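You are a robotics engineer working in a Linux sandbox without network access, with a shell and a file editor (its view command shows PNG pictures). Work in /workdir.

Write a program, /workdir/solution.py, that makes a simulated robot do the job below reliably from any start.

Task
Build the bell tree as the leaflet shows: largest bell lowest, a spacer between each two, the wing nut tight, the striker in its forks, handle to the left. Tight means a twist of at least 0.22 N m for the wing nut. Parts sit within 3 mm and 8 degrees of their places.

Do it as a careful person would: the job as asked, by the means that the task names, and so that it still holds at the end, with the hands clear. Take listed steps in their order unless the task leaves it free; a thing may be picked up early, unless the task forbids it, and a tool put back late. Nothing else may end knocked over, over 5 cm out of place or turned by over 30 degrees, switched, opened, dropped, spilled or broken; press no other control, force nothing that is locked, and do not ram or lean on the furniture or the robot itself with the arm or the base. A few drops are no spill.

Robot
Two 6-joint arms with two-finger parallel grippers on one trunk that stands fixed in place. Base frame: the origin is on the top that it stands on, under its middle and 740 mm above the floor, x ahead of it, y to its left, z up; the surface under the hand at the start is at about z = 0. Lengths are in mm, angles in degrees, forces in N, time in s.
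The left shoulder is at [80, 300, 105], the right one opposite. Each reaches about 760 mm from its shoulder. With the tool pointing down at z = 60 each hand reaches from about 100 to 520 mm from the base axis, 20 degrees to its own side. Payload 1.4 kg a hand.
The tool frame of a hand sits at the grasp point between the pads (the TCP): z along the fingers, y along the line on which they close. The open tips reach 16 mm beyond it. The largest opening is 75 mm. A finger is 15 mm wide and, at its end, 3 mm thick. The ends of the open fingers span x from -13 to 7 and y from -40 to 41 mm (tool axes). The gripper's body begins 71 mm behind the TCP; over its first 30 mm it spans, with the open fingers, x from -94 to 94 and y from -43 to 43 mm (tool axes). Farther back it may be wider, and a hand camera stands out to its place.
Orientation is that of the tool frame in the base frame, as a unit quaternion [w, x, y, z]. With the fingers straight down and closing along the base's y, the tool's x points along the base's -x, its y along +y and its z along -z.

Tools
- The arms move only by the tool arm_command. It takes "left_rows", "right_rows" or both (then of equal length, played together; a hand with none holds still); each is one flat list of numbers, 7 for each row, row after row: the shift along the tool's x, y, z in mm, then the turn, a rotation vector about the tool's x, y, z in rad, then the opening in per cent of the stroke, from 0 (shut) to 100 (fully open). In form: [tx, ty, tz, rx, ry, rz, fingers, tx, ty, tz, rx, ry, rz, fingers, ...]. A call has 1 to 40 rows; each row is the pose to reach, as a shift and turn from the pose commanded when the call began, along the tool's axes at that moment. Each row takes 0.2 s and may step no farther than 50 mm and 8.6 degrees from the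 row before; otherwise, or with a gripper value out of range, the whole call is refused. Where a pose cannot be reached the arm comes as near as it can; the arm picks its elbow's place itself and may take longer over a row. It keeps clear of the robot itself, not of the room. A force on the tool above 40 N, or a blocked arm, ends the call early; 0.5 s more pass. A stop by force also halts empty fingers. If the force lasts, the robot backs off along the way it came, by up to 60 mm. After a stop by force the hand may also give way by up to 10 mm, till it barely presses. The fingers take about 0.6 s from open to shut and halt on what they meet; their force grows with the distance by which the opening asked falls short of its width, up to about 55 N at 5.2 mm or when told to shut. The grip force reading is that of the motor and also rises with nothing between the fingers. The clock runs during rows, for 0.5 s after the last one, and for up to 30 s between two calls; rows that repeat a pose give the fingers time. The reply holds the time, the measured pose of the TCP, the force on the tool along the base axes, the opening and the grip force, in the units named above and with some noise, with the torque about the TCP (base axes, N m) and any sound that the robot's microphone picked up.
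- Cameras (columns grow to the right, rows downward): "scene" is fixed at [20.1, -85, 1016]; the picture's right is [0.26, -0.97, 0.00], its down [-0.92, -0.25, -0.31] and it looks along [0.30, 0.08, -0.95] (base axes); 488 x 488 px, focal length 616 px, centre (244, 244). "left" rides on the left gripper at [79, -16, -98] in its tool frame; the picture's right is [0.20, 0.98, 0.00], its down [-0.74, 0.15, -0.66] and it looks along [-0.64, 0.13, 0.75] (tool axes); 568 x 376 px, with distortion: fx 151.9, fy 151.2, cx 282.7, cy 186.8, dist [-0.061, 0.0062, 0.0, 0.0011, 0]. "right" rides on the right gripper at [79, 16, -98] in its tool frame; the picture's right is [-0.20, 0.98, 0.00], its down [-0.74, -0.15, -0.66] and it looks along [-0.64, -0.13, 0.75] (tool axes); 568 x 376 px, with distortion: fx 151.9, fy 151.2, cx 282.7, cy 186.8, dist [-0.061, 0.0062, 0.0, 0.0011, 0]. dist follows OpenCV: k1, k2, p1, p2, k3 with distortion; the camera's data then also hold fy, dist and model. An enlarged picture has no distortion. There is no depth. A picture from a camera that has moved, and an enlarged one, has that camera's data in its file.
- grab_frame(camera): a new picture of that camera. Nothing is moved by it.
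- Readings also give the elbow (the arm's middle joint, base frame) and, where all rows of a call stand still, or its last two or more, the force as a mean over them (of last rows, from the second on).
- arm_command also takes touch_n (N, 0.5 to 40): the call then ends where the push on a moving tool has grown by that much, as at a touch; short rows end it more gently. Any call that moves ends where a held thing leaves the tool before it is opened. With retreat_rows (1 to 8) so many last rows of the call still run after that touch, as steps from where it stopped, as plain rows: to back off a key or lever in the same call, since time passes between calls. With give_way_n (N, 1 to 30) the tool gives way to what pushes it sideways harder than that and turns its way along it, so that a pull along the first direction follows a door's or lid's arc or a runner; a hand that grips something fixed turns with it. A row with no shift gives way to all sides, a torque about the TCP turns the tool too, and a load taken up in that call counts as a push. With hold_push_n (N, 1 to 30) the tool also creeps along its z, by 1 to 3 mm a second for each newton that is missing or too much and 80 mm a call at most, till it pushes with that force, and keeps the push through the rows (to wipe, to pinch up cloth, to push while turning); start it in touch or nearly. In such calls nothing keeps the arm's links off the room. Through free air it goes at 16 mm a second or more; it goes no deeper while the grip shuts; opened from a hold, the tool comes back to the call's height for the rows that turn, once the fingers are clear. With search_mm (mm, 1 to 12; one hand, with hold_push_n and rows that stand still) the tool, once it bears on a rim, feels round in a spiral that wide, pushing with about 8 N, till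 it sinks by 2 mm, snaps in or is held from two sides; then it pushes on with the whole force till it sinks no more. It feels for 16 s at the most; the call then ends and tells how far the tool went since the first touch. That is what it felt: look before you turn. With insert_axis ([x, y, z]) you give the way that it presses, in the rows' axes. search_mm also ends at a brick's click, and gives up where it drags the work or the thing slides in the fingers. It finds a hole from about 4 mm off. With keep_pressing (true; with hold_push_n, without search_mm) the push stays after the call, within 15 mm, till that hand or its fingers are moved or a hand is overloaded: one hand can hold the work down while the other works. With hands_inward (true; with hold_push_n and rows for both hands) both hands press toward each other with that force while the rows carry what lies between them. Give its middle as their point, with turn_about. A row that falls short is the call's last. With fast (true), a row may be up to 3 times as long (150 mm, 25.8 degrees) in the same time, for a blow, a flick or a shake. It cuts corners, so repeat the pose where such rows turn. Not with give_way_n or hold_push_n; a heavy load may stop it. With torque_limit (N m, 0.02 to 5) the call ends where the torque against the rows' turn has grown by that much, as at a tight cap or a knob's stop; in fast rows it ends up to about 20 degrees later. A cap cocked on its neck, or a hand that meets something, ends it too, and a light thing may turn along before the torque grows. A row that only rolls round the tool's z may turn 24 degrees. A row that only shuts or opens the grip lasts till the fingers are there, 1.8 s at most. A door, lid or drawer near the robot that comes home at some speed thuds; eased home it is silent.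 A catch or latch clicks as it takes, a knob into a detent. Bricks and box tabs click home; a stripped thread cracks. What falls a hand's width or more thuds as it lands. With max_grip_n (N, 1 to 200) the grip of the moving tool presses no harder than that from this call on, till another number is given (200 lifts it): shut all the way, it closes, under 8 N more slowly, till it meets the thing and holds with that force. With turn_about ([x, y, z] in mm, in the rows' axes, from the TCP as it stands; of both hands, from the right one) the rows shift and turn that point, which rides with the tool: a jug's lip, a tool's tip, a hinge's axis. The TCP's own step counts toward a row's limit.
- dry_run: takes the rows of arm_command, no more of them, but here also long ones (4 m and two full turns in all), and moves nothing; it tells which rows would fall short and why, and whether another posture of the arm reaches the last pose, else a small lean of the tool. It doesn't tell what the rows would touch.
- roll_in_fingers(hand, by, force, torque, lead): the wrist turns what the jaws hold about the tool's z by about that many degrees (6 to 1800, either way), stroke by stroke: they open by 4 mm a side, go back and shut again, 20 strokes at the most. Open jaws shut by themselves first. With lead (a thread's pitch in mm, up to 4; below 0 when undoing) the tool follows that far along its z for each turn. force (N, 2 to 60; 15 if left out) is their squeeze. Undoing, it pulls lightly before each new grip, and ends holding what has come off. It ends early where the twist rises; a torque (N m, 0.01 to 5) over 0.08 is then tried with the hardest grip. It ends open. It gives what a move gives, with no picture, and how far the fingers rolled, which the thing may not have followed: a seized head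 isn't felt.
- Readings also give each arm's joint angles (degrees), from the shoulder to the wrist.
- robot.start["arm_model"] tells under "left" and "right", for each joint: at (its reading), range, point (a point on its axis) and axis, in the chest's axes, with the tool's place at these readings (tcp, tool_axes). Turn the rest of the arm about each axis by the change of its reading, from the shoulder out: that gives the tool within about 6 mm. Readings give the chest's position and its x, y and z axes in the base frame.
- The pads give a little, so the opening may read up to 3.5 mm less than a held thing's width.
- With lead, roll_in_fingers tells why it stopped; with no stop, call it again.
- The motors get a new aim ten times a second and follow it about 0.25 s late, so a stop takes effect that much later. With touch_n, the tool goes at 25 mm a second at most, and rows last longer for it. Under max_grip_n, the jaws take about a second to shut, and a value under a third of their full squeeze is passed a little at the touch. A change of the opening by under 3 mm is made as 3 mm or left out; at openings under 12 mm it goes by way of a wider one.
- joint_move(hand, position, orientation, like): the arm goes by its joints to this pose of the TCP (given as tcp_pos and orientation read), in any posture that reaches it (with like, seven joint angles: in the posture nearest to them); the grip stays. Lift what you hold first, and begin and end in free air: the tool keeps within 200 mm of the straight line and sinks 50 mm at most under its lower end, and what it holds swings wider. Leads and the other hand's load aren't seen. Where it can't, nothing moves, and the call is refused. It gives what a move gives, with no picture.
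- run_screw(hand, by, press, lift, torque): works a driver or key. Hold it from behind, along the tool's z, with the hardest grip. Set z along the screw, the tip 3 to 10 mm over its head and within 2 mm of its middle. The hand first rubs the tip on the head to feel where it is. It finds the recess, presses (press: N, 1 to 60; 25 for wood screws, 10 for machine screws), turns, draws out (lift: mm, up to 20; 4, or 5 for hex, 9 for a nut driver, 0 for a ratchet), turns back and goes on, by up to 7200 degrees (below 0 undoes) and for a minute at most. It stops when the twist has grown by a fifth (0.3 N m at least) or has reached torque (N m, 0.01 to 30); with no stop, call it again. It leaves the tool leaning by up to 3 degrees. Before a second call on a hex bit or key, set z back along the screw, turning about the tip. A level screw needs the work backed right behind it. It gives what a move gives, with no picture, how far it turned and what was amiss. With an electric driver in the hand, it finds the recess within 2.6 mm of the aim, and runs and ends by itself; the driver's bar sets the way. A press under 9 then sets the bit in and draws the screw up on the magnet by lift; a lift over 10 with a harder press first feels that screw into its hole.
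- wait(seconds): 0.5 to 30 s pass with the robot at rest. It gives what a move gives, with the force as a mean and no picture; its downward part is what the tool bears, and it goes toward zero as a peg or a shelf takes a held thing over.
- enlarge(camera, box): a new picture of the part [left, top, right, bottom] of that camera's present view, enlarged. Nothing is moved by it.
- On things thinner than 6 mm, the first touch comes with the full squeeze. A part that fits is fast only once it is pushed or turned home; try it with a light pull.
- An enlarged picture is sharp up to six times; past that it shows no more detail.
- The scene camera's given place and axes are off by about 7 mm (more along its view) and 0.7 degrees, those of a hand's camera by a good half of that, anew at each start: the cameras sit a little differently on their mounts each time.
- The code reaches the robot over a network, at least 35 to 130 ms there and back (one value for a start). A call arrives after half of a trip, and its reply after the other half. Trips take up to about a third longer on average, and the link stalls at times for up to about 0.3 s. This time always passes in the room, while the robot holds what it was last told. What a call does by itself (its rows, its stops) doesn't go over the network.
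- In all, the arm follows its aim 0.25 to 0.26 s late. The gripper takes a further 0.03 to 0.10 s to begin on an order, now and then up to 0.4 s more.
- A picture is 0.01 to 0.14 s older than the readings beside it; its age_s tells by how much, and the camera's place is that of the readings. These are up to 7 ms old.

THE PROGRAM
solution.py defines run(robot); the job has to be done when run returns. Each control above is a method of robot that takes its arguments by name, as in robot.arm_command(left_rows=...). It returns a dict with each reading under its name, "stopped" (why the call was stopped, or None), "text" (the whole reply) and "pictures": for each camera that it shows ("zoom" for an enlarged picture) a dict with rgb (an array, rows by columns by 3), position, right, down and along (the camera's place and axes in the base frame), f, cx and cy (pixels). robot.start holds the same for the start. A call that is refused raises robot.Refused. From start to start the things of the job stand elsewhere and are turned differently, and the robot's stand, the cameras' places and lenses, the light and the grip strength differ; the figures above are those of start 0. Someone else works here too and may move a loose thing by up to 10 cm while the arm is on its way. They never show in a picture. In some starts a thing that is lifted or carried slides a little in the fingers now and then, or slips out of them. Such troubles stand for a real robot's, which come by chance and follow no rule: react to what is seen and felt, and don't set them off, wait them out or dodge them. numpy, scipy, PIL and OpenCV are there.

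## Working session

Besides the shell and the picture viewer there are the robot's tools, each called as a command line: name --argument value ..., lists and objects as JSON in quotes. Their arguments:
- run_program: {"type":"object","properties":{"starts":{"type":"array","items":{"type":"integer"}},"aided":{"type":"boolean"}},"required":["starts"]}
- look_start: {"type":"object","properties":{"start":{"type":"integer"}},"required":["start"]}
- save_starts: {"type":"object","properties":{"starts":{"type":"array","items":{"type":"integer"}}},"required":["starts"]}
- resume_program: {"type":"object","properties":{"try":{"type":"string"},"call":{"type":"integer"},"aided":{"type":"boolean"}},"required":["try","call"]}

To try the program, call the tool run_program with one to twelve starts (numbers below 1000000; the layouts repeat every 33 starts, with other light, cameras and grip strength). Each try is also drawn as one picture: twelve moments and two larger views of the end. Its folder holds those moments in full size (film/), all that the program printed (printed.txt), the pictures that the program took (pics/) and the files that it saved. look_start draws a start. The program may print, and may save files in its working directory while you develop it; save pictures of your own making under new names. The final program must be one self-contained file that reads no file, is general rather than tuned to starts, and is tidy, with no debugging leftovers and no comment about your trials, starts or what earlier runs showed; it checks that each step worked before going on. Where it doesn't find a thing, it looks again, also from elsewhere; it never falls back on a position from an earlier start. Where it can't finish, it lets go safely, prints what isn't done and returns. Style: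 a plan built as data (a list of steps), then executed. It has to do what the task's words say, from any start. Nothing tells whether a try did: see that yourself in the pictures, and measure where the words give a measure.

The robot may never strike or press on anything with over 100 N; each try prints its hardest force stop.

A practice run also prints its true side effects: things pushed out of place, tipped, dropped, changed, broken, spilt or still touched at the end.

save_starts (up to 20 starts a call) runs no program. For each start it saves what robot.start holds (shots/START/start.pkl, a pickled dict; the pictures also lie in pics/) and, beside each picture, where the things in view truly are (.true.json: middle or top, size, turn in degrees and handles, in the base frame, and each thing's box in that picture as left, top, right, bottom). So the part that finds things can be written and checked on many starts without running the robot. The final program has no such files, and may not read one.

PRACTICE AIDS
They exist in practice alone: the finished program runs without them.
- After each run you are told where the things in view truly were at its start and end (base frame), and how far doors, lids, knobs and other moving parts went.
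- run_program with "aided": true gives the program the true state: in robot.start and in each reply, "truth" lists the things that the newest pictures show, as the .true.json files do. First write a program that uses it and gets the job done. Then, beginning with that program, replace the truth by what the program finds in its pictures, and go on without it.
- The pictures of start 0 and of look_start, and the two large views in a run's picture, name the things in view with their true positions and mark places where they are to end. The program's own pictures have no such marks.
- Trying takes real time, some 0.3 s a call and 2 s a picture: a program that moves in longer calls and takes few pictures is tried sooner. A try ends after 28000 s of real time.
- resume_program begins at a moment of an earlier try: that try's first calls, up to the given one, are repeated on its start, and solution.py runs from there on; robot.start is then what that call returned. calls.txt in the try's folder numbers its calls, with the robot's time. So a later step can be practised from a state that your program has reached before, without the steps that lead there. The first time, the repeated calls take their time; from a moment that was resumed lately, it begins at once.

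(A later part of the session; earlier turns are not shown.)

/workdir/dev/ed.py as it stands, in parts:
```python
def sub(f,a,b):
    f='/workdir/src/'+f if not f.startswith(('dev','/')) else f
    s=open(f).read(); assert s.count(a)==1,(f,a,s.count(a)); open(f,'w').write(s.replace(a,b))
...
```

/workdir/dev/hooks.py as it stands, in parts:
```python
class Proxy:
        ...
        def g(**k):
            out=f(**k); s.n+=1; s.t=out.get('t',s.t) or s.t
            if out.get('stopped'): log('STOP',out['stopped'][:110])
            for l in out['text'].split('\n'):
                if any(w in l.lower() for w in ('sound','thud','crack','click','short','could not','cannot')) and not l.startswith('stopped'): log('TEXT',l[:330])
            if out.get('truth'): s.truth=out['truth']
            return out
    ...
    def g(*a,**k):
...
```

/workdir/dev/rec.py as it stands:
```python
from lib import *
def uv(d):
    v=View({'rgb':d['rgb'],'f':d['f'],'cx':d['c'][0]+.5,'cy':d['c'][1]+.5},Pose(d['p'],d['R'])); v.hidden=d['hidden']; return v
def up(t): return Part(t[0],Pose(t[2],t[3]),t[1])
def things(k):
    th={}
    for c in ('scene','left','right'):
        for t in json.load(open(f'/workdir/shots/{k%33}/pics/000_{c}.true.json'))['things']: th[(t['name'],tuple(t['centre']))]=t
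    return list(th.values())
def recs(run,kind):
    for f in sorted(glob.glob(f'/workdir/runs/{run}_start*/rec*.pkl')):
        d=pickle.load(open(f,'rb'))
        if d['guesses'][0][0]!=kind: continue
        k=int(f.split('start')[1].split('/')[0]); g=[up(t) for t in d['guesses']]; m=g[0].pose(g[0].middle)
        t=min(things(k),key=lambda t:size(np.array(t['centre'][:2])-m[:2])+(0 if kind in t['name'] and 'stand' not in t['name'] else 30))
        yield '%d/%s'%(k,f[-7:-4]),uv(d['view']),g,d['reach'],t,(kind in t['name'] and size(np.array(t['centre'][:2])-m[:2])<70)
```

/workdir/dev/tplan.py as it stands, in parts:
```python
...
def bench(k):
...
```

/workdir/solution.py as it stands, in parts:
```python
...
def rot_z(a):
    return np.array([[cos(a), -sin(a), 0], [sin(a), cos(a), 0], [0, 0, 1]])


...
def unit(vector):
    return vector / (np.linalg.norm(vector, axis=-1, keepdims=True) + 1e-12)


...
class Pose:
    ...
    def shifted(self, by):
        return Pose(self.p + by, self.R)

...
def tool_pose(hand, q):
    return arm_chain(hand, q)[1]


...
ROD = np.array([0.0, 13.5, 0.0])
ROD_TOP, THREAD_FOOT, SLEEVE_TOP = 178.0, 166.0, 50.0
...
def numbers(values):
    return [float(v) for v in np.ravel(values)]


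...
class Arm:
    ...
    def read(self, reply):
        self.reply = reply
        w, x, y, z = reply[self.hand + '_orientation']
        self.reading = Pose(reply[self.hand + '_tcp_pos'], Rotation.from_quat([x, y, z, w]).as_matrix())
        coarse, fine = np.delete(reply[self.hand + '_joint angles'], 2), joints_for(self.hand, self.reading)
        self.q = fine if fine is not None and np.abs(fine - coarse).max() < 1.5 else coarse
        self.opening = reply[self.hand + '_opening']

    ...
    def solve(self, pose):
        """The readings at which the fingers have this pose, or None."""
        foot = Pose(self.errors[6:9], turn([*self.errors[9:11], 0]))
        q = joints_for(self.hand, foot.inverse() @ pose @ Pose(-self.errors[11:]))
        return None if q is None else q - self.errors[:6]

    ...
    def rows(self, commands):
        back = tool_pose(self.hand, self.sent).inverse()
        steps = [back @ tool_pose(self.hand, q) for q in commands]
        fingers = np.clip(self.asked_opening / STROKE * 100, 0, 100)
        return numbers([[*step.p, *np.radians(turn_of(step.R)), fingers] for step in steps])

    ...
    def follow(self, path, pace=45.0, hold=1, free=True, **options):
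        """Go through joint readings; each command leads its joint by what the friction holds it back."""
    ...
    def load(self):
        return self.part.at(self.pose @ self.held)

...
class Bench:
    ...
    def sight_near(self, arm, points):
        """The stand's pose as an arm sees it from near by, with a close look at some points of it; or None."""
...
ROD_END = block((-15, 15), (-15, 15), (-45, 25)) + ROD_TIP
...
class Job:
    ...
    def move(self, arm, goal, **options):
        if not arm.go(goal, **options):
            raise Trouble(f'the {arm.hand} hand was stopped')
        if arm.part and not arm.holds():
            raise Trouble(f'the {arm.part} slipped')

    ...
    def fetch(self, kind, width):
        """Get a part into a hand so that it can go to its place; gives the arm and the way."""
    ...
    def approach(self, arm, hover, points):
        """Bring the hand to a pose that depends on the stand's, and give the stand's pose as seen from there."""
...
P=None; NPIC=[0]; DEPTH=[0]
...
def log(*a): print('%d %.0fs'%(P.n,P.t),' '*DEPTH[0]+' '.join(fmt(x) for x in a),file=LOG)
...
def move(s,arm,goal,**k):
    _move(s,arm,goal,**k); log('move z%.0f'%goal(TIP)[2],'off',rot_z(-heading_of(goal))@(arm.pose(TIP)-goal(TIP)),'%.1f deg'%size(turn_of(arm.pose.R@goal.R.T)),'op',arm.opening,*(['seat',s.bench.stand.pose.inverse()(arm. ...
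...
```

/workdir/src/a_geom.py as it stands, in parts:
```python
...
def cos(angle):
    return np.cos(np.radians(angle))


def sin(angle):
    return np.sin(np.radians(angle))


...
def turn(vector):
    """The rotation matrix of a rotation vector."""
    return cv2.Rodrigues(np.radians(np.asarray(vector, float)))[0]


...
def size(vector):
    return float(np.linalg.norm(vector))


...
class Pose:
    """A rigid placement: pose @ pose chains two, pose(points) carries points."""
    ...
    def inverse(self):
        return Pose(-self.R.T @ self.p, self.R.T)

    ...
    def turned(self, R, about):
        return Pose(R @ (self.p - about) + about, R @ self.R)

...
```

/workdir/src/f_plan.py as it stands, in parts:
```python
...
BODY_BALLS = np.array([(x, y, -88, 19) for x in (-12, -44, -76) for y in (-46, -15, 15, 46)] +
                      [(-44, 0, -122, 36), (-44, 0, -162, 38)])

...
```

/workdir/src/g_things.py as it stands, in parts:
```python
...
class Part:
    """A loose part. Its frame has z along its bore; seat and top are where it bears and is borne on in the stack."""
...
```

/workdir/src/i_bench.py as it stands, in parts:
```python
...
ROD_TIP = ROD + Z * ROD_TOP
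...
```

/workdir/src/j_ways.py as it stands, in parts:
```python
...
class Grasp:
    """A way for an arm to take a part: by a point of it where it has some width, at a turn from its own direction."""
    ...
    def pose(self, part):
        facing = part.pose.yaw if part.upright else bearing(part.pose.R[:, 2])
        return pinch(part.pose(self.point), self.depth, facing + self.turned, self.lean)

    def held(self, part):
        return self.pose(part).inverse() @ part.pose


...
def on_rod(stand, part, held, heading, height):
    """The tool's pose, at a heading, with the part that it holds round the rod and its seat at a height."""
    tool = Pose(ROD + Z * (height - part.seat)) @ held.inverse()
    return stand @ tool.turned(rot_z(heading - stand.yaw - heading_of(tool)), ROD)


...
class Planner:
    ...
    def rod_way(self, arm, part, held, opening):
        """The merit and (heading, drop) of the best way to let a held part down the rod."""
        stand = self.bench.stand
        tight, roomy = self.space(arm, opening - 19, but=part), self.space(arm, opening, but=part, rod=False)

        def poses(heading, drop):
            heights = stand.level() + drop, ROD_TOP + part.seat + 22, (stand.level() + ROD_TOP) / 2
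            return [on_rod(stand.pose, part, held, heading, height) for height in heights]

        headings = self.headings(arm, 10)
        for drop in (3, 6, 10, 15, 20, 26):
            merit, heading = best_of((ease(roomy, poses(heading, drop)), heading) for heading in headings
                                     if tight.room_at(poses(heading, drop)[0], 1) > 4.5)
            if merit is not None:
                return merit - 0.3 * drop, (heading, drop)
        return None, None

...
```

```bash
cd /workdir; cat dev/lib.py; cat dev/build.sh; cat dev/tplan.py; cat > /tmp/t1.py <<'E'
import sys; sys.path.insert(0,'/workdir/dev')
from lib import *
for lean,seat in ((35,77.5),(35,65),(35,50),(40,60),(45,53),(50,53),(30,90)):
    part=Part('bell',Pose(),96); g=Grasp(None,(part.neck+4.5)*Z,3,19,0,lean); held=g.held(part)
    tool=on_rod(Pose(),part,held,0,seat)
    tip=tool.inverse()(ROD_TIP)
    print(lean,seat,'tool z',tool.p[2].round(1),'rod tip in tool',tip.round(1),'edge',tool.inverse()(ROD_TIP-4*X).round(1), 'gap',(np.linalg.norm(BODY_BALLS[:,:3]-tip,axis=1)-BODY_BALLS[:,3]).min()-4)
E
python3 /tmp/t1.py
```

```text
import glob,sys,pickle,json
sys.path.insert(0,'/workdir/dev')
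for _f in sorted(glob.glob('/workdir/src/*.py')): exec(compile(open(_f).read(),_f,'exec'))
from mont import mont
np.set_printoptions(precision=2,suppress=True,linewidth=170)
def draw(view,pieces,pose,s=2,im=None,col=(0,0,255),crop=False):
    if im is None:
        im=view.rgb[:,:,::-1].copy(); im[view.hidden>0]=im[view.hidden>0]*0.8+[50,0,50]
        im=cv2.resize(im.clip(0,255).astype(np.uint8),None,fx=s,fy=s,interpolation=cv2.INTER_CUBIC)
    allp=[]
    for piece,P,u,n in trace(view,pieces,pose):
        off,st=edge_offsets(view,piece.edge,u,n,2); allp.append(u)
        for a,o,t in zip(u,off,st): cv2.circle(im,tuple(int(v) for v in (a+.5)*s),1,(0,255,0) if t>.03 and abs(o)<1.2 else col,-1)
    if crop and allp:
        u=np.vstack(allp)*s; a=np.maximum(u.min(0)-20,0).astype(int); b=(u.max(0)+20).astype(int); im=im[a[1]:b[1],a[0]:b[0]]
    return im
#!/bin/bash
# build.sh [final]: concatenate the sources into solution.py
cd /workdir
python3 - "$1" <<'P'
import glob,sys,re
s='\n\n\n'.join(open(f).read().strip('\n') for f in sorted(glob.glob('src/*.py')))+'\n'
if sys.argv[1]!='final':
    s=s.replace('= Job(robot)','= new_job(robot)')
    s+='\n\n# ==== development hooks\nimport sys, time, pickle, os\nnp.set_printoptions(precision=1, suppress=True, linewidth=200)\n'+open('dev/hooks.py').read().replace("exec(open('/workdir/dev/watch.py').read())",open('dev/watch.py').read())
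open('solution.py','w').write(s); compile(s,'solution.py','exec'); print(s.count('\n'),'lines')
P
import sys; sys.path.insert(0,'/workdir/dev')
from rec import *
import time
class Rb:
    def __init__(s,k): s.start=pickle.load(open(f'/workdir/shots/{k}/start.pkl','rb'))
def bench(k):
    b=Bench(Rb(k))
    for a in b.arms: a.calibrated=True; a.q=a.solve(parking(a))
    for t in things(k):
        P=Pose(t['centre'][:2]+[0],rot_z(t['yaw']))
        if t['name']=='leaflet': b.leaflet=P@Pose([0,-96.5,0]); b.posts+=list(b.leaflet(block((-210, 210), [-20], [0]))); continue
        if 'stand' in t['name']: b.stand=Stand(P); b.posts+=list(P(STAND_MARKS[:4])); continue
        kind=t['name'].split()[-1]; p=Part(kind,P,int(t['size'][0]) if kind=='bell' else 0)
        p=p.resting(P.p,P.R@rot_x(90) if kind=='nut' and t['tilt']>45 else P.R); b.parts.append(p)
        b.posts += [p.pose(end) for end in (p.points.min(0), p.points.max(0))]
    return b
if __name__=='__main__':
  for k in map(int,sys.argv[1:]):
    b=bench(k); pl=Planner(b); out=[]; t0=time.process_time()
    order=[x for w in BELL_WIDTHS for x in (('bell',w),('spacer',0))][:-1]+[('nut',0),('striker',0)]
    for kind,w in order:
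        c=[p for p in b.parts if (p.kind,p.width)==(kind,w)]; s=kind[:3] if not w else str(w)
        if not c:
            if kind in('bell','spacer'): p=Part(kind,Pose(),w); b.stand.stack.append(p); b.fitted.append(p)
            out.append(s+'?'); continue
        known={}; g=None
        for p in c:
            m,g=pl.direct(p,known)
            if g: break
        if not g:
            p=c[0]; g,way=pl.detour(p,known)
            if g: s+='[%s%d>%d,%d]'%(g.arm.hand[0],g.lean,*way[1].pose.p[:2]); p.pose=way[1].pose
            elif kind=='bell':
                d=pl.drag_way(p)
                if d: s+='[drag%.0f]'%size(d[2]); p.pose=p.pose.shifted(d[2])
            m,g=pl.direct(p,known)
            if not g and kind=='bell':
                g,way=pl.detour(p,known)
                if g: s+='[%s%d>%d,%d]'%(g.arm.hand[0],g.lean,*way[1].pose.p[:2]); p.pose=way[1].pose; m,g=pl.direct(p,known)
        if g:
            w_=pl.way(g.arm,p,g.held(p),g.opening)[1]
            s+=':%s%d'%(g.arm.hand[0],g.lean)+(('d%d'%w_[1] if w_[1]>2 else '') if kind in('bell','spacer') else 'a%d'%(w_[0]-w_[1]) if kind=='nut' else 'x%dr%d'%(g.point[0],w_))
        else: s+=':FAIL'
        b.parts.remove(p); b.fitted.append(p)
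        if kind in('bell','spacer'): b.stand.stack.append(p)
        if kind=='nut':
            p.pose=b.stand.pose@Pose(ROD+Z*166); t=pl.turning_way(p); s+=' turn:%s%d/%d'%(t[0].hand[0],t[1],t[3]-t[2]) if t else ' turn:FAIL'
        out.append(s)
    print(k,' '.join(out),'%.0fs'%(time.process_time()-t0),flush=True)
35 77.5 tool z 96.9 rod tip in tool [-51.7   0.  -62.8] edge [-48.4   0.  -65.1] gap 7.3185531479765835
35 65 tool z 84.4 rod tip in tool [-58.8   0.  -73. ] edge [-55.6   0.  -75.3] gap 2.8680833786624724
35 50 tool z 69.4 rod tip in tool [-67.4   0.  -85.3] edge [-64.2   0.  -87.6] gap -5.5221254921543945
40 60 tool z 79.0 rod tip in tool [-69.1   0.  -71.3] edge [-66.    0.  -73.9] gap 0.46898059565820205
45 53 tool z 71.4 rod tip in tool [-81.    0.  -69.8] edge [-78.2   0.  -72.6] gap 1.0920500903647756
50 53 tool z 70.6 rod tip in tool [-87.7   0.  -62.5] edge [-85.2   0.  -65.6] gap 8.82967750574613
30 90 tool z 109.8 rod tip in tool [-38.9   0.  -56.2] edge [-35.5   0.  -58.2] gap 12.482165947462335
```

```bash
cd /workdir; grep -h "move z" runs/024_start{6,10,14}/log.txt | grep seat | awk '{print}' | cut -c1-150 | awk -F'seat' '{split($2,a,/[\[\] ]+/); print}' | grep -v "z17[0-9]" | head -50; grep -h STOP runs/024_start*/log.txt | head -20
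```

```text
263 419s STOP stopped in row 11 (right hand): the force on the tool passed its limit at 47 N (the readin
282 442s STOP stopped in row 10 (right hand): the force on the tool passed its limit at 47 N (the readin
394 611s  STOP stopped in row 1 (right hand): the held thing left the tool; the commanded pose is now the
678 985s  STOP stopped in row 6 (right hand): the held thing left the tool; the commanded pose is now the
178 235s STOP stopped in row 13 (right hand): the force on the tool passed its limit at 46 N (the readin
87 118s STOP stopped in row 13 (right hand): the force on the tool passed its limit at 42 N (the readin
300 399s  STOP stopped in row 5 (right hand): the held thing left the tool; the commanded pose is now the
520 680s  STOP stopped in row 6 (right hand): the held thing left the tool; the commanded pose is now the
542 711s  STOP stopped in row 5 (right hand): the held thing left the tool; the commanded pose is now the
118 172s STOP stopped in row 12 (left hand): the force on the tool passed its limit at 44 N (the reading
137 195s STOP stopped in row 13 (left hand): the force on the tool passed its limit at 44 N (the reading
```

```bash
cd /workdir; cat dev/res.sh dev/ed.py; ls runs/026_start14 | grep -v "^d0\|^re\|^near"; cat runs/024_start10/printed.txt | tail -5; cat src/a_geom.py | sed -n 1,113p
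```

```text
#!/bin/bash
# res.sh RUN_startK CALL
printf '/workdir/runs/%s/snap%04d.pkl' $1 $2 > /workdir/dev/resume.txt; ls $(cat /workdir/dev/resume.txt)
def sub(f,a,b):
    f='/workdir/src/'+f if not f.startswith(('dev','/')) else f
    s=open(f).read(); assert s.count(a)==1,(f,a,s.count(a)); open(f,'w').write(s.replace(a,b))
def cut(f,a,b,new):
    """replace from the start of a up to (not including) b; b=None: to the end"""
    f='/workdir/src/'+f if not f.startswith(('dev','/')) else f
    s=open(f).read(); assert s.count(a)==1,(f,a,s.count(a)); i=s.index(a); j=len(s) if b is None else s.index(b,i+1); open(f,'w').write(s[:i]+new+s[j:])
calls.txt
film
film.png
log.txt
pics
printed.txt
snap0000.pkl
snap0008.pkl
snap0018.pkl
snap0042.pkl
snap0066.pkl
solution.py
The bell tree is built.
import collections
import contextlib
import copy
import itertools

import cv2
import numpy as np
from scipy.optimize import least_squares
from scipy.sparse.csgraph import dijkstra
from scipy.spatial.transform import Rotation

# Lengths are in mm and angles in degrees.

# ---------------------------------------------------------------- geometry

X, Y, Z = np.eye(3)
DOWN = np.diag([-1.0, 1.0, -1.0])


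def cos(angle):
    return np.cos(np.radians(angle))


def sin(angle):
    return np.sin(np.radians(angle))


def rot_x(a):
    return np.array([[1, 0, 0], [0, cos(a), -sin(a)], [0, sin(a), cos(a)]])


def rot_y(a):
    return np.array([[cos(a), 0, sin(a)], [0, 1, 0], [-sin(a), 0, cos(a)]])


def rot_z(a):
    return np.array([[cos(a), -sin(a), 0], [sin(a), cos(a), 0], [0, 0, 1]])


def turn(vector):
    """The rotation matrix of a rotation vector."""
    return cv2.Rodrigues(np.radians(np.asarray(vector, float)))[0]


def turn_of(matrix):
    """The rotation vector of a rotation matrix."""
    return np.degrees(Rotation.from_matrix(matrix).as_rotvec())


def size(vector):
    return float(np.linalg.norm(vector))


def unit(vector):
    return vector / (np.linalg.norm(vector, axis=-1, keepdims=True) + 1e-12)


def angle_between(a, b):
    return float(np.degrees(np.arctan2(size(np.cross(a, b)), np.dot(a, b))))


def swing(a, b):
    """The least rotation that takes the direction a to the direction b."""
    return turn(unit(np.cross(a, b)) * angle_between(a, b))


def bearing(vector):
    return float(np.degrees(np.arctan2(vector[1], vector[0])))


def wrap(angle, period=360.0):
    return (angle + period / 2) % period - period / 2


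def aim(heading, lean):
    """The tool's axes with the fingers leaning from straight down towards a heading."""
    return rot_z(heading) @ rot_y(-lean) @ DOWN


class Pose:
    """A rigid placement: pose @ pose chains two, pose(points) carries points."""

    def __init__(self, p=(0, 0, 0), R=None):
        self.p = np.array(p, float)
        self.R = np.eye(3) if R is None else np.array(R, float)

    def __call__(self, points):
        return np.asarray(points, float) @ self.R.T + self.p

    def __matmul__(self, other):
        return Pose(self(other.p), self.R @ other.R)

    def inverse(self):
        return Pose(-self.R.T @ self.p, self.R.T)

    def shifted(self, by):
        return Pose(self.p + by, self.R)

    def turned(self, R, about):
        return Pose(R @ (self.p - about) + about, R @ self.R)

    def towards(self, other, share):
        return Pose(self.p + (other.p - self.p) * share, turn(turn_of(other.R @ self.R.T) * share) @ self.R)

    @property
    def yaw(self):
        return bearing(self.R[:, 0])

    @property
    def tilt(self):
        return angle_between(self.R[:, 2], Z)
```

```bash
cd /workdir; python3 - <<'E'
import sys; sys.path.insert(0,'dev')
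from ed import *
sub('dev/build.sh',"open('solution.py','w')","if sys.argv[1]=='x': s+=open('dev/extra.py').read()\nopen('solution.py','w')")
sub('f_plan.py',"""                      [(-44, 0, -122, 36), (-44, 0, -162, 38)])""","""                      [(x, 0, -74, 11) for x in range(-84, -10, 12)] + [(-44, 0, -122, 36), (-44, 0, -162, 38)])""")
sub('j_ways.py',"(3, 6, 10, 15, 20, 26)","(3, 6, 10, 15, 20, 26, 32, 39)")
E
cat > dev/extra.py <<'E'

def xstack(s,kind,width):
    arm,(heading,drop)=s.fetch(kind,width); part=arm.part
    seen=s.approach(arm, lambda stand: on_rod(stand, part, arm.held, heading, ROD_TOP + part.seat + 22), ROD_END)
    def seat(): return seen.inverse()(arm.load().pose(part.seat*Z))-ROD
    for method in 'BM':
      for k,(r,a) in enumerate([(2.8,0),(2.8,180),(2.8,90),(2.8,270),(4,45),(4,225),(1.2,135),(1.2,315)]):
        off=rot_z(heading+a)@X*r
        s.move(arm,on_rod(seen,part,arm.held,heading,ROD_TOP+9))
        s.move(arm,on_rod(seen.shifted(off),part,arm.held,heading,ROD_TOP+4),within=0.9)
        seen=s.bench.sight_near(arm,ROD_END) or seen
        log('=== method',method,'offset',r,a,'start seat',rot_z(seen.yaw-heading)@seat()); t0=P.t
        if method=='B':
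            a0,b0=[tool_pose(arm.hand,arm.solve(on_rod(seen,part,arm.held,heading,h))) for h in (ROD_TOP,ROD_TOP-40)]
            axis=tool_pose(arm.hand,arm.sent).R.T@unit(b0.p-a0.p)
            out=P.arm_command(**{arm.hand+'_rows':arm.rows([arm.sent]*3)},hold_push_n=3,search_mm=5,insert_axis=numbers(axis)); arm.read(out); arm.sent=None
            log('   ',[l for l in out['text'].split('\n') if not l.split(':')[0].startswith(('left','right','t','chest'))][:3]); print(out['text'][:700])
        else:
            st=seen.shifted(seen.R@(seat()*[1,1,0]))
            s.move(arm,on_rod(st,part,arm.held,heading,ROD_TOP-7),pace=4,free=False)
            for radius in (2,3.5,5):
                if seat()[2]<ROD_TOP-4.5: break
                path=[arm.solve(on_rod(st.shifted(rot_z(b)@X*radius),part,arm.held,heading,ROD_TOP-7)) for b in range(0,400,30)]
                arm.follow(path,free=False); log('  circle',radius,rot_z(seen.yaw-heading)@seat(),'F',np.array(arm.reply[arm.hand+'_ft_force']))
        log('RESULT',method,r,a,rot_z(seen.yaw-heading)@seat(),'%.0fs'%(P.t-t0),'F',np.array(arm.reply[arm.hand+'_ft_force']))
        st=seen.shifted(seen.R@(seat()*[1,1,0]))
        s.move(arm,on_rod(st,part,arm.held,heading,ROD_TOP+9),pace=10,free=False)
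    raise SystemExit
Job.stack=xstack
E
dev/build.sh x; dev/res.sh 026_start14 66
```

```text
2390 lines
/workdir/runs/026_start14/snap0066.pkl
```

resume_program --try "026_start14" --call 66

```text
start 14: the program ran to its end; ended at 435 s after 195 calls; force stops 0; side effects: bt bell1 is still touched; picture: runs/027_start14/film.png
truly, at the start (base frame, mm): bell tree stand middle [392.0, -124.0, 89.0], turned 23.0 degrees; cup bell middle [605.0, -189.0, 18.0], turned -46.0 degrees; spacer middle [223.0, -196.0, 5.0], turned -9.0 degrees; cup bell middle [211.0, 131.0, 17.0], turned -36.0 degrees; spacer middle [216.0, -47.0, 5.0], turned -69.0 degrees; cup bell middle [584.0, -367.0, 16.0], turned -44.0 degrees; spacer middle [197.0, -117.0, 5.0], turned -24.0 degrees; cup bell middle [370.0, 95.0, 15.0], turned -23.0 degrees; spacer middle [79.0, -56.0, 5.0], turned 121.0 degrees; cup bell middle [662.0, -318.0, 14.0], turned -45.0 degrees; spacer middle [122.0, 96.0, 5.0], turned -49.0 degrees; cup bell middle [486.0, -264.0, 13.0], turned -47.0 degrees; striker middle [329.0, -389.0, 7.0], turned -8.0 degrees; wing nut middle [247.0, -19.0, 11.0], turned -52.0 degrees; leaflet middle [664.0, -12.0, 133.0], turned -44.0 degrees
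truly, at the end (base frame, mm): bell tree stand middle [392.0, -124.0, 89.0], turned 23.0 degrees; cup bell middle [386.0, -113.0, 182.0], turned -47.0 degrees; cup bell middle [211.0, 131.0, 17.0], turned -36.0 degrees; spacer middle [216.0, -47.0, 5.0], turned -69.0 degrees; cup bell middle [584.0, -367.0, 16.0], turned -44.0 degrees; spacer middle [197.0, -117.0, 5.0], turned -24.0 degrees; cup bell middle [370.0, 95.0, 15.0], turned -23.0 degrees; spacer middle [79.0, -56.0, 5.0], turned 121.0 degrees; cup bell middle [662.0, -318.0, 14.0], turned -45.0 degrees; spacer middle [122.0, 96.0, 5.0], turned -49.0 degrees; cup bell middle [486.0, -264.0, 13.0], turned -47.0 degrees; striker middle [329.0, -389.0, 7.0], turned -8.0 degrees; wing nut middle [247.0, -19.0, 11.0], turned -52.0 degrees; leaflet middle [664.0, -12.0, 133.0], turned -44.0 degrees
elbow: [-16.9, 297.0, 351.0]
right_tcp_pos: [390.2, -113.9, 192.5]
right_orientation: [0.329, -0.18, 0.925, 0.06]
right_ft_force: [2.6, 1.6, 3.8]
right_mean force: [0.03, 0.04, 3.27]
right_moment: [-0.03, 0.02, 0.04]
right_opening: 18.0
right_grip_force: 52.4
right_joint angles: [31.3, -1.4, 0.0, 96.4, 46.3, 96.3, 7.1]
right_elbow: [71.9, -293.0, 369.0]
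right joints allow a turn about the tool
t: 267.9
left_tcp_pos: [274.7, 298.5, 279.5]
left_orientation: [0.28, -0.048, 0.958, -0.027]
left_ft_force: [0.3, 0.2, -0.6]
left_mean force: [0.01, 0.0, 0.12]
left_moment: [-0.03, -0.01, -0.03]
left_opening: 75.0
left_grip_force: 0.1
left_joint angles: [-2.5, -21.5, 0.0, 87.4, 81.5, 87.3, 4.1]
left_elbow: [-16.9, 297.0, 351.0]
right_tcp_pos: [388.5, -119.1, 180.6]
right_orientation: [0.283, -0.18, 0.941, 0.04]
right_ft_force: [0.2, 0.5, -1.8]
right_mean force: [1.34, 1.22, 0.63]
right_moment: [-0.02, 0.04, -0.02]
right_opening: 18.0
right_grip_force: 52.2
right_joint angles: [30.9, 2.7, 0.0, 92.6, 52.0, 96.6, 7.3]
right_elbow: [87.9, -283.0, 368.9]
right joints allow a turn about the tool's
t: 282.6
left_tcp_pos: [274.7, 298.5, 279.5]
left_orientation: [0.28, -0.048, 0.958, -0.027]
left_ft_force: [0.1, -0.3, 0.3]
left_mean force: [-0.08, -0.09, -0.01]
left_moment: [-0.03, -0.03, 0.0]
left_opening: 75.0
left_grip_force: 0.0
left_joint angles: [-2.5, -21.5, 0.0, 87.4, 81.5, 87.3, 4.1]
left_elbow: [-16.9, 297.0, 351.0]
right_tcp_pos: [388.4, -116.6, 113.6]
right_orientation: [0.267, -0.184, 0.945, 0.033]
right_ft_force: [1.5, -0.3, 0.2]
right_mean force: [1.29, 0.76, -0.01]
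right_moment: [-0.01, 0.09, -0.01]
right_opening: 18.0
right_grip_force: 51.4
right_joint angles: [31.3, 4.5, 0.0, 105.1, 39.9, 96.8, 7.4]
right_elbow: [94.8, -279.0, 368.1]
right joints allow a turn about the 
t: 312.7
left_tcp_pos: [274.7, 298.5, 279.5]
left_orientation: [0.28, -0.048, 0.958, -0.027]
left_ft_force: [-0.4, -0.9, 0.0]
left_mean force: [0.02, 0.02, -0.06]
left_moment: [0.01, 0.0, 0.0]
left_opening: 75.0
left_grip_force: 0.0
left_joint angles: [-2.6, -21.5, 0.0, 87.4, 81.5, 87.2, 4.1]
left_elbow: [-16.9, 297.0, 351.0]
right_tcp_pos: [392.1, -119.5, 192.5]
right_orientation: [0.331, -0.182, 0.925, 0.045]
right_ft_force: [1.7, -0.3, 1.3]
right_mean force: [0.22, 0.64, 2.97]
right_moment: [0.02, 0.01, 0.04]
right_opening: 18.0
right_grip_force: 52.2
right_joint angles: [31.2, -1.3, 0.0, 96.2, 46.7, 97.8, 6.2]
right_elbow: [72.2, -293.0, 369.0]
right joints allow a turn about the tool's
```

```bash
cd /workdir; grep -E "===|RESULT|circle|\['|take|STOP" runs/027_start14/log.txt | cut -c1-420; grep -v "^left\|^right\|^t:" runs/027_start14/printed.txt | cut -c1-300 | head
```

```text
66 0s > take 96 mm bell<[ 606.6 -188.5   -1.6] y-0 t1> right lean 35 turned 15 at [ 0.   0.  30.5]
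101 126s === method B offset 2.80 0 start seat [  0.9   2.  182.3]
102 148s RESULT B 2.80 0 [ -1.2   2.7 114.5] 21s F [ 2.7  0.3 -0.1]
109 155s === method B offset 2.80 180 start seat [ -3.2  -0.4 182. ]
110 173s RESULT B 2.80 180 [ -0.4   9.7 175.7] 19s F [2.8 0.2 3.2]
118 180s === method B offset 2.80 90 start seat [  0.8   1.8 181.8]
119 200s RESULT B 2.80 90 [  0.9  -0.9 112.5] 20s F [ 0.3 -0.7  0.3]
131 212s === method B offset 2.80 270 start seat [ -0.9  -2.5 181.2]
132 228s STOP stopped in row 3 (right hand): it sank and bears again, or is held from two sides; the com
132 228s RESULT B 2.80 270 [  1.   -0.4 163.3] 17s F [-0.1 -0.5  1.8]
142 237s === method B offset 4 45 start seat [  2.4   2.5 182. ]
143 256s RESULT B 4 45 [  4.3   2.7 175.5] 19s F [2.6 1.6 3.8]
152 264s === method B offset 4 225 start seat [ -3.2  -1.2 182.8]
153 268s STOP stopped in row 3 (right hand): it sank and bears again, or is held from two sides; the com
153 268s RESULT B 4 225 [ -0.9  -0.2 162.7] 4s F [ 0.2  0.5 -1.8]
159 273s === method B offset 1.20 135 start seat [  0.3  -0.6 181.7]
160 283s RESULT B 1.20 135 [ 0.2 -0.2 94.9] 10s F [ 1.5 -0.3  0.2]
171 294s === method B offset 1.20 315 start seat [  0.7  -0.7 182. ]
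172 313s RESULT B 1.20 315 [  3.9  -2.4 175.5] 19s F [ 1.7 -0.3  1.3]
184 323s === method M offset 2.80 0 start seat [  2.4  -1.3 181.5]
186 329s   circle 2 [  6.4   0.9 174.9] F [-2.4 -2.  -2.5]
187 333s   circle 3.50 [  1.5  -0.1 174.3] F [-3.8 -2.5 -0.6]
188 337s   circle 5 [  0.8  -0.6 167.4] F [-3.4 -3.5 -3.7]
188 337s RESULT M 2.80 0 [  0.8  -0.6 167.4] 14s F [-3.4 -3.5 -3.7]
193 341s === method M offset 2.80 180 start seat [ -4.   -0.  182.3]
195 347s   circle 2 [ -3.    1.1 175.2] F [-3.5 -2.6 -2. ]
196 351s   circle 3.50 [ -1.2   0.9 168. ] F [-1.3 -1.3 -4.5]
196 351s RESULT M 2.80 180 [ -1.2   0.9 168. ] 10s F [-1.3 -1.3 -4.5]
206 359s === method M offset 2.80 90 start seat [  0.5   2.6 181.9]
208 365s   circle 2 [  5.9   5.8 175.1] F [-4.6 -3.2 -3. ]
209 369s   circle 3.50 [  5.8   4.4 175. ] F [-3.  -2.6 -3.3]
210 373s   circle 5 [  6.1   3.6 175. ] F [-3.  -2.5 -3.3]
210 373s RESULT M 2.80 90 [  6.1   3.6 175. ] 14s F [-3.  -2.5 -3.3]
218 380s === method M offset 2.80 270 start seat [ -0.8  -1.3 182.1]
219 382s RESULT M 2.80 270 [ -0.3  -0.4 169.2] 2s F [-0.2 -1.  -0.2]
229 391s === method M offset 4 45 start seat [  3.3   1.9 182.3]
231 397s   circle 2 [  9.4   3.1 176.2] F [-2.5 -2.  -4. ]
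232 401s   circle 3.50 [  8.8   2.5 175.8] F [-2.6 -2.7 -3.4]
233 404s   circle 5 [  9.1   0.5 175.7] F [-3.3 -2.3 -3.3]
233 404s RESULT M 4 45 [  9.1   0.5 175.7] 14s F [-3.3 -2.3 -3.3]
239 409s === method M offset 4 225 start seat [ -3.1  -1.1 182.3]
241 415s   circle 2 [  0.8   1.3 172.9] F [-2.9 -2.4 -4.5]
241 415s RESULT M 4 225 [  0.8   1.3 172.9] 6s F [-2.9 -2.4 -4.5]
252 425s === method M offset 1.20 135 start seat [ -0.4  -0.3 182.9]
253 427s RESULT M 1.20 135 [ -0.3  -0.4 171.2] 2s F [3.2 1.4 0.1]
259 432s === method M offset 1.20 315 start seat [  1.2   0.6 181.4]
260 434s RESULT M 1.20 315 [  0.7   0.  170.1] 2s F [3.2 2.1 0.5]
```

```bash
cd /workdir; cat > dev/extra.py <<'E'

def xstack(s,kind,width):
    arm,(heading,drop)=s.fetch(kind,width); part=arm.part
    seen=s.approach(arm, lambda stand: on_rod(stand, part, arm.held, heading, ROD_TOP + part.seat + 22), ROD_END)
    def seat(): return rot_z(seen.yaw-heading)@(seen.inverse()(arm.load().pose(part.seat*Z))-ROD)
    def at(h,along=0,across=0): return on_rod(seen.shifted(rot_z(heading)@[along,across,0]),part,arm.held,heading,h)
    for k in range(8):
        for i in range(4):
            s.move(arm,at(ROD_TOP+4),within=0.8)
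            seen=s.bench.sight_near(arm,ROD_END) or seen
            log('LINE',i,seat())
            if size(seat()[:2])<0.9: break
        s.move(arm,at(ROD_TOP-8),pace=4,free=False); log('IN',seat())
        if seat()[2]<174: break
    for h in (171,150,171):
        s.move(arm,at(h),pace=7,free=False)
        for a in (0,180,90,270):
            s.move(arm,at(h,4*cos(a),4*sin(a)),pace=4,free=False); r=seat()
            seen0=seen; seen=s.bench.sight_near(arm,ROD_END) or seen; log('PLAY',h,a,'read',r,'seen',seat()); seen=seen0
    for method in ('star','hop'):
      for a in range(0,360,45):
        s.move(arm,at(171),pace=7,free=False)
        s.move(arm,at(171,2.5*cos(a),2.5*sin(a)),pace=4,free=False)
        s.move(arm,at(158,2.5*cos(a),2.5*sin(a)),pace=4,free=False); t0=P.t
        log('===',method,a,seat())
        for i in range(6):
            if seat()[2]<162: break
            if method=='star':
                pts=[np.array([-1+4*cos(b),4*sin(b)]) for b in 200*np.arange(3*i,3*i+4)]
                path=[arm.solve(at(158,*(p+(q-p)*f))) for p,q in zip(pts,pts[1:]) for f in (0,.33,.67)]+[arm.solve(at(158,*pts[-1]))]
                arm.follow(path,free=False)
            else:
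                o=(0,0) if i==0 else (1.3*cos(144*i),1.3*sin(144*i))
                s.move(arm,at(170,*o),within=0.8,free=False); s.move(arm,at(158,*o),pace=4,free=False)
            log('  try',i,seat(),'%.0fs'%(P.t-t0))
    raise SystemExit
Job.stack=xstack
E
dev/build.sh x
```

```text
2398 lines
```

resume_program --try "026_start14" --call 66

```text
start 14: the program ran to its end; ended at 523 s after 340 calls; force stops 0; side effects: bt bell1 is still touched; picture: runs/028_start14/film.png
truly, at the start (base frame, mm): bell tree stand middle [392.0, -124.0, 89.0], turned 23.0 degrees; cup bell middle [605.0, -189.0, 18.0], turned -46.0 degrees; spacer middle [223.0, -196.0, 5.0], turned -9.0 degrees; cup bell middle [211.0, 131.0, 17.0], turned -36.0 degrees; spacer middle [216.0, -47.0, 5.0], turned -69.0 degrees; cup bell middle [584.0, -367.0, 16.0], turned -44.0 degrees; spacer middle [197.0, -117.0, 5.0], turned -24.0 degrees; cup bell middle [370.0, 95.0, 15.0], turned -23.0 degrees; spacer middle [79.0, -56.0, 5.0], turned 121.0 degrees; cup bell middle [662.0, -318.0, 14.0], turned -45.0 degrees; spacer middle [122.0, 96.0, 5.0], turned -49.0 degrees; cup bell middle [486.0, -264.0, 13.0], turned -47.0 degrees; striker middle [329.0, -389.0, 7.0], turned -8.0 degrees; wing nut middle [247.0, -19.0, 11.0], turned -52.0 degrees; leaflet middle [664.0, -12.0, 133.0], turned -44.0 degrees
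truly, at the end (base frame, mm): bell tree stand middle [392.0, -124.0, 89.0], turned 23.0 degrees; cup bell middle [388.0, -112.0, 159.0], turned -47.0 degrees; spacer middle [223.0, -196.0, 5.0], turned -9.0 degrees; cup bell middle [211.0, 131.0, 17.0], turned -36.0 degrees; spacer middle [216.0, -47.0, 5.0], turned -69.0 degrees; cup bell middle [584.0, -367.0, 16.0], turned -44.0 degrees; spacer middle [197.0, -117.0, 5.0], turned -24.0 degrees; cup bell middle [370.0, 95.0, 15.0], turned -23.0 degrees; spacer middle [79.0, -56.0, 5.0], turned 121.0 degrees; cup bell middle [662.0, -318.0, 14.0], turned -45.0 degrees; spacer middle [122.0, 96.0, 5.0], turned -49.0 degrees; cup bell middle [486.0, -264.0, 13.0], turned -47.0 degrees; striker middle [329.0, -389.0, 7.0], turned -8.0 degrees; wing nut middle [247.0, -19.0, 11.0], turned -52.0 degrees; leaflet middle [664.0, -12.0, 133.0], turned -44.0 degrees
```

```bash
cd /workdir; grep -E "===|LINE|IN |PLAY|try|STOP" runs/028_start14/log.txt | cut -c1-200
```

```text
102 127s LINE 0 [ -1.1   0.5 182.8]
105 129s LINE 1 [ -0.7   1.2 182. ]
108 131s LINE 2 [ -0.6   0.3 181.8]
109 133s IN [ -1.2   0.1 174.2]
115 137s LINE 0 [ -0.3  -0.5 181.3]
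116 139s IN [ -0.1  -0.5 170.2]
120 142s PLAY 171 0 read [  0.5  -0.2 170.4] seen [  0.3  -0.3 170.3]
123 143s PLAY 171 180 read [ -1.8   1.4 171.7] seen [ -1.3  -0.4 171.8]
126 145s PLAY 171 90 read [ -0.    2.2 170.9] seen [  0.1   0.6 170.9]
129 147s PLAY 171 270 read [ -0.   -1.1 170.7] seen [  0.   -0.5 170.7]
133 151s PLAY 150 0 read [  0.2   1.4 163.2] seen [  0.1  -0.1 163.7]
136 153s PLAY 150 180 read [ -0.1   1.2 163.3] seen [  0.1  -0.  163.6]
139 156s PLAY 150 90 read [ -0.3   1.6 163. ] seen [  0.2  -0.2 163.7]
142 158s PLAY 150 270 read [  0.3  -0.7 163.1] seen [  0.2  -0.3 163.7]
146 161s PLAY 171 0 read [  0.1   0.6 169.7] seen [  0.2  -0.3 169.5]
149 164s PLAY 171 180 read [ -1.5   0.7 172.3] seen [ -0.9  -0.7 172.4]
152 166s PLAY 171 90 read [ -0.5   2.  170.4] seen [ -0.2   0.3 170.5]
155 168s PLAY 171 270 read [ -0.4  -1.  170.3] seen [ -0.3  -0.7 170.2]
158 172s === star 0 [  0.1   0.7 163.6]
159 175s   try 0 [ -0.1  -0.8 163.6] 3s
160 178s   try 1 [ -0.5   1.3 163.5] 6s
161 181s   try 2 [  0.1  -0.3 163.3] 9s
162 184s   try 3 [ -0.1  -0.7 163.7] 12s
163 187s   try 4 [ -0.6   1.1 163.5] 15s
164 190s   try 5 [  0.3  -0.2 163.5] 18s
167 195s === star 45 [ -0.    1.2 163.6]
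168 198s   try 0 [  0.2  -0.8 163.5] 3s
169 201s   try 1 [ -0.5   1.5 163.4] 6s
170 204s   try 2 [  0.3  -0.6 157.3] 9s
173 208s === star 90 [ -0.4   1.6 157.3]
176 213s === star 135 [ -0.3   1.1 163.7]
177 216s   try 0 [ -0.7  -1.  158.8] 3s
180 220s === star 180 [ -0.5   0.8 163.4]
181 223s   try 0 [ -0.8  -0.8 158. ] 3s
184 227s === star 225 [ -0.   -0.4 163.6]
185 230s   try 0 [  0.2  -0.9 163.6] 3s
186 234s   try 1 [ -0.7   0.9 163.6] 6s
187 237s   try 2 [  0.2  -0.4 156.9] 9s
190 241s === star 270 [  0.1  -1.3 163.5]
191 244s   try 0 [ -0.   -0.9 163.5] 3s
192 247s   try 1 [ -0.6   0.9 163.5] 6s
193 250s   try 2 [  0.6  -0.3 163.7] 9s
194 253s   try 3 [  0.1  -0.9 163.6] 12s
195 256s   try 4 [ -1.5   1.4 163.1] 15s
196 259s   try 5 [  0.6  -0.1 158.5] 18s
199 264s === star 315 [  0.   -1.1 163.6]
200 267s   try 0 [ -0.2  -0.8 163.6] 3s
201 270s   try 1 [ -0.4   1.  163.4] 6s
202 273s   try 2 [  0.3  -0.4 163.5] 9s
203 276s   try 3 [  0.1  -0.9 163.4] 12s
204 279s   try 4 [ -0.6   0.9 163.4] 15s
205 282s   try 5 [  0.6  -0.2 163.5] 18s
208 286s === hop 0 [ -0.2   0.1 163.5]
214 293s   try 0 [ -0.   -0.  163.5] 7s
222 302s   try 1 [ -0.6   0.9 163.5] 16s
226 307s   try 2 [  0.2  -1.3 163.6] 21s
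234 316s   try 3 [  0.3   0.1 163.7] 30s
237 320s   try 4 [  0.4  -0.5 163.7] 33s
245 328s   try 5 [  0.7  -0.4 163.7] 42s
248 333s === hop 45 [  0.4   1.4 163.6]
250 336s   try 0 [  0.5  -0.4 163.7] 3s
254 341s   try 1 [  0.4   1.1 163.7] 8s
258 346s   try 2 [  0.6  -0.7 163.6] 13s
261 349s   try 3 [  0.5   1.4 163.6] 17s
269 358s   try 4 [ -0.    0.3 163.4] 25s
275 365s   try 5 [ -0.1  -0.1 155.5] 32s
278 370s === hop 90 [ -0.2   0.9 163.4]
285 378s   try 0 [  0.3   0.8 163.7] 8s
293 387s   try 1 [ -0.3   1.1 163.7] 17s
299 394s   try 2 [  0.4  -1.3 163.5] 24s
305 400s   try 3 [  0.3   0.7 163.9] 31s
313 409s   try 4 [  0.1  -0.5 163.5] 40s
321 418s   try 5 [  0.5  -0.8 163.6] 49s
324 423s === hop 135 [ -0.2   1.  163.7]
326 426s   try 0 [  0.1   0.4 163.6] 3s
334 434s   try 1 [ -0.    1.4 158.5] 12s
337 439s === hop 180 [ -0.2   1.3 158.8]
340 443s === hop 225 [  0.   -0.5 158.7]
343 448s === hop 270 [  0.8  -0.6 163.6]
346 452s   try 0 [  0.3   0.3 163.6] 4s
350 456s   try 1 [ -0.1   1.2 163.6] 9s
354 461s   try 2 [  0.3  -1.2 163.3] 14s
357 465s   try 3 [ -0.1   1.1 163.5] 18s
359 468s   try 4 [  0.1  -0.5 163.7] 21s
367 477s   try 5 [  0.5   0.1 163.7] 30s
370 482s === hop 315 [  0.4  -0.7 163.5]
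373 486s   try 0 [  0.6  -0.3 163.7] 4s
381 494s   try 1 [  0.3   1.  163.6] 13s
385 499s   try 2 [  0.8  -1.1 163.6] 17s
391 506s   try 3 [  0.5   0.2 163.7] 24s
398 514s   try 4 [  0.1  -1.  163.4] 32s
406 523s   try 5 [  0.1   0.8 163.6] 41s
```

```bash
cd /workdir; cat > dev/extra.py <<'E'

def xstack(s,kind,width):
    arm,(heading,drop)=s.fetch(kind,width); part=arm.part
    seen=s.approach(arm, lambda stand: on_rod(stand, part, arm.held, heading, ROD_TOP + part.seat + 22), ROD_END)
    def seat(): return rot_z(seen.yaw-heading)@(seen.inverse()(arm.load().pose(part.seat*Z))-ROD)
    def tilt(): return np.degrees(rot_z(-heading)@(arm.load().pose.R[:,2]-seen.R[:,2]))[:2]
    def at(h,along=0,across=0,ta=0,tc=0,turn_=0):
        st=seen.shifted(rot_z(heading)@[along,across,0])
        return on_rod(st,part,arm.held,heading+turn_,h).turned(turn(rot_z(heading)@[-tc,ta,0]),st(ROD+Z*h))
    for k in range(8):
        for i in range(4):
            s.move(arm,at(ROD_TOP+4),within=0.8)
            seen=s.bench.sight_near(arm,ROD_END) or seen
            log('LINE',i,seat())
            if size(seat()[:2])<0.9: break
        s.move(arm,at(ROD_TOP-9),pace=4,free=False); log('IN',seat())
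        if seat()[2]<174: break
    for a in range(0,360,60):
      for method in 'ABCDE':
        s.move(arm,at(171),pace=7,free=False)
        s.move(arm,at(171,2.5*cos(a),2.5*sin(a)),pace=4,free=False)
        s.move(arm,at(158,2.5*cos(a),2.5*sin(a)),pace=4,free=False); t0=P.t
        log('===',method,a,seat(),tilt())
        if seat()[2]<162: continue
        for i in range(2):
            if method=='A': path=[at(158,-x) for x in (0,2,4,6,8,6,4)]
            if method=='B': path=[at(158,1,0,t) for t in (1,2,3,4,5,4,3)]
            if method=='C': path=[at(158,-1+3*cos(b),3*sin(b),1+3*cos(b),3*sin(b)) for b in range(0,400,30)]
            if method=='D':
                s.move(arm,at(173),pace=7,free=False); path=[at(154)]
            if method=='E': path=[at(158,-1,0,0,0,t) for t in (3,6,9,6,3,0,-3,-6,-9,-6,-3,0)]
            arm.follow([arm.solve(p) for p in path],free=False)
            log('  try',method,i,seat(),tilt(),'%.0fs'%(P.t-t0),'OK' if seat()[2]<162 else '')
            if seat()[2]<162: break
    raise SystemExit
Job.stack=xstack
E
dev/build.sh x
```

```text
2397 lines
```

resume_program --try "026_start14" --call 66

```text
start 14: the program ran to its end; ended at 347 s after 159 calls; force stops 0; side effects: bt bell1 is still touched; picture: runs/029_start14/film.png
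truly, at the start (base frame, mm): bell tree stand middle [392.0, -124.0, 89.0], turned 23.0 degrees; cup bell middle [605.0, -189.0, 18.0], turned -46.0 degrees; spacer middle [223.0, -196.0, 5.0], turned -9.0 degrees; cup bell middle [211.0, 131.0, 17.0], turned -36.0 degrees; spacer middle [216.0, -47.0, 5.0], turned -69.0 degrees; cup bell middle [584.0, -367.0, 16.0], turned -44.0 degrees; spacer middle [197.0, -117.0, 5.0], turned -24.0 degrees; cup bell middle [370.0, 95.0, 15.0], turned -23.0 degrees; spacer middle [79.0, -56.0, 5.0], turned 121.0 degrees; cup bell middle [662.0, -318.0, 14.0], turned -45.0 degrees; spacer middle [122.0, 96.0, 5.0], turned -49.0 degrees; cup bell middle [486.0, -264.0, 13.0], turned -47.0 degrees; striker middle [329.0, -389.0, 7.0], turned -8.0 degrees; wing nut middle [247.0, -19.0, 11.0], turned -52.0 degrees; leaflet middle [664.0, -12.0, 133.0], turned -44.0 degrees
truly, at the end (base frame, mm): bell tree stand middle [392.0, -124.0, 89.0], turned 23.0 degrees; cup bell middle [387.0, -112.0, 156.0], turned -47.0 degrees; spacer middle [223.0, -196.0, 5.0], turned -9.0 degrees; cup bell middle [211.0, 131.0, 17.0], turned -36.0 degrees; spacer middle [216.0, -47.0, 5.0], turned -69.0 degrees; cup bell middle [584.0, -367.0, 16.0], turned -44.0 degrees; spacer middle [197.0, -117.0, 5.0], turned -24.0 degrees; cup bell middle [370.0, 95.0, 15.0], turned -23.0 degrees; spacer middle [79.0, -56.0, 5.0], turned 121.0 degrees; cup bell middle [662.0, -318.0, 14.0], turned -45.0 degrees; spacer middle [122.0, 96.0, 5.0], turned -49.0 degrees; cup bell middle [486.0, -264.0, 13.0], turned -47.0 degrees; striker middle [329.0, -389.0, 7.0], turned -8.0 degrees; wing nut middle [247.0, -19.0, 11.0], turned -52.0 degrees; leaflet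 middle [664.0, -12.0, 133.0], turned -44.0 degrees
```

```bash
cd /workdir; grep -E "===|LINE|IN |PLAY|try|STOP" runs/029_start14/log.txt | cut -d' ' -f3- | cut -c1-200
```

```text
LINE 0 [  0.2   0.5 182.3]
IN [  0.3  -0.3 169.4]
=== A 0 [  0.5  -0.4 163.6] [-0.3  0. ]
  try A 0 [  0.   -1.9 161.3] [-1.3 -0.2] 2s OK
=== B 0 [  0.8  -0.2 163.2] [0.  0.1]
  try B 0 [  0.3  -0.4 159. ] [ 2.8 -0.1] 2s OK
=== C 0 [  0.6  -1.  163.7] [-0.5 -0.2]
  try C 0 [ -0.1  -0.4 157.7] [3.3 1. ] 4s OK
=== D 0 [  1.   -1.3 163.4] [0.  0.1]
  try D 0 [  0.2  -0.1 154.4] [-0.1 -0.1] 3s OK
=== E 0 [  0.8  -1.2 163.8] [-0.2 -0.1]
  try E 0 [  0.6  -1.1 163.8] [-0.9  0. ] 3s 
  try E 1 [  0.7  -1.1 163.9] [-1.2  0.1] 7s 
=== A 60 [  0.1   1.7 163.1] [-0.1  0.2]
  try A 0 [  0.1  -1.5 163.1] [-1.5 -0. ] 2s 
  try A 1 [ -0.3  -1.8 159.1] [-1.  0.] 5s OK
=== B 60 [ -0.1   1.2 163.7] [-0.2  0.1]
  try B 0 [ -0.2  -0.6 157.4] [3.7 0.4] 2s OK
=== C 60 [  0.4   0.3 163.9] [-0.3  0. ]
  try C 0 [ -0.1  -0.2 157.4] [3.5 1. ] 4s OK
=== D 60 [  0.4   0.6 163.7] [-0.6 -0. ]
  try D 0 [ -0.5   0.5 158.2] [-0.7 -0.2] 3s OK
=== E 60 [  0.4   0.9 162.9] [0.1 0.1]
  try E 0 [  0.7  -1.3 163.6] [-1.3  0. ] 3s 
  try E 1 [  0.8  -1.3 163.6] [-1.  0.] 7s 
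=== A 120 [ -0.5   0.7 163.4] [-0.8 -0.2]
  try A 0 [ -0.   -1.8 162.9] [-1.4 -0.1] 2s 
  try A 1 [ -0.5  -1.6 159.9] [-0.9 -0. ] 5s OK
=== B 120 [ -0.4   0.4 158.7] [-0.3  0.1]
=== C 120 [ -0.    0.8 163.5] [-1.1 -0.2]
  try C 0 [ -0.1  -0.2 157.7] [3.2 1.1] 4s OK
=== D 120 [ -0.4   0.9 163.3] [-0.8 -0. ]
  try D 0 [ -0.3  -1.2 155. ] [0.1 0.2] 3s OK
=== E 120 [ -0.6   0.1 159. ] [-0.4  0.1]
=== A 180 [ -0.8   0.6 162.2] [-1.  -0.3]
  try A 0 [ -0.3  -1.8 160.6] [-0.9 -0.1] 2s OK
=== B 180 [ -1.    0.3 161.6] [-0.8 -0.1]
=== C 180 [ -0.6   0.7 162.4] [-0.8 -0.2]
  try C 0 [  0.2  -0.2 157.7] [3.2 1.3] 4s OK
=== D 180 [ -0.9   0.4 161.4] [-0.8 -0. ]
=== E 180 [ -0.6   0.6 163.7] [-1.  -0.2]
  try E 0 [ -0.2  -1.2 158.6] [-0.1  0.2] 3s OK
=== A 240 [ -0.6  -1.5 162.3] [-0.8 -0.1]
  try A 0 [ -0.3  -2.2 160.2] [-1.  -0.4] 2s OK
=== B 240 [  0.4  -2.6 163.5] [-0.8 -0.2]
  try B 0 [ -0.1  -0.2 157.9] [3.7 0.3] 2s OK
=== C 240 [  0.1  -1.2 163.7] [-0.9 -0.3]
  try C 0 [ -0.   -0.4 157.3] [3.2 1.1] 4s OK
=== D 240 [ -0.2  -2.3 162.4] [-0.6 -0.1]
  try D 0 [ -0.4  -0.7 158.1] [-0.5 -0.2] 2s OK
=== E 240 [ -0.1  -2.6 163.4] [-1.  -0.3]
  try E 0 [  0.   -1.4 159.3] [-0.5  0.1] 3s OK
=== A 300 [  0.9  -2.4 163.1] [-0.2  0.1]
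  try A 0 [  0.2  -2.5 160.4] [-1.1 -0.1] 2s OK
=== B 300 [  0.7  -0.9 163. ] [ 0. -0.]
  try B 0 [  0.2  -0.6 159. ] [2.8 0. ] 2s OK
=== C 300 [  0.8  -3.4 163.6] [-0.8 -0.2]
  try C 0 [ -0.1  -0.1 158. ] [3.  1.1] 4s OK
=== D 300 [  0.3  -1.3 163.5] [-0.6 -0.2]
  try D 0 [ -0.5  -0.9 161.3] [-1.1 -0.2] 3s OK
=== E 300 [  0.7  -2.8 163.2] [-0.7 -0.2]
  try E 0 [ -0.3  -1.  159.9] [-0.5  0.4] 3s OK
```

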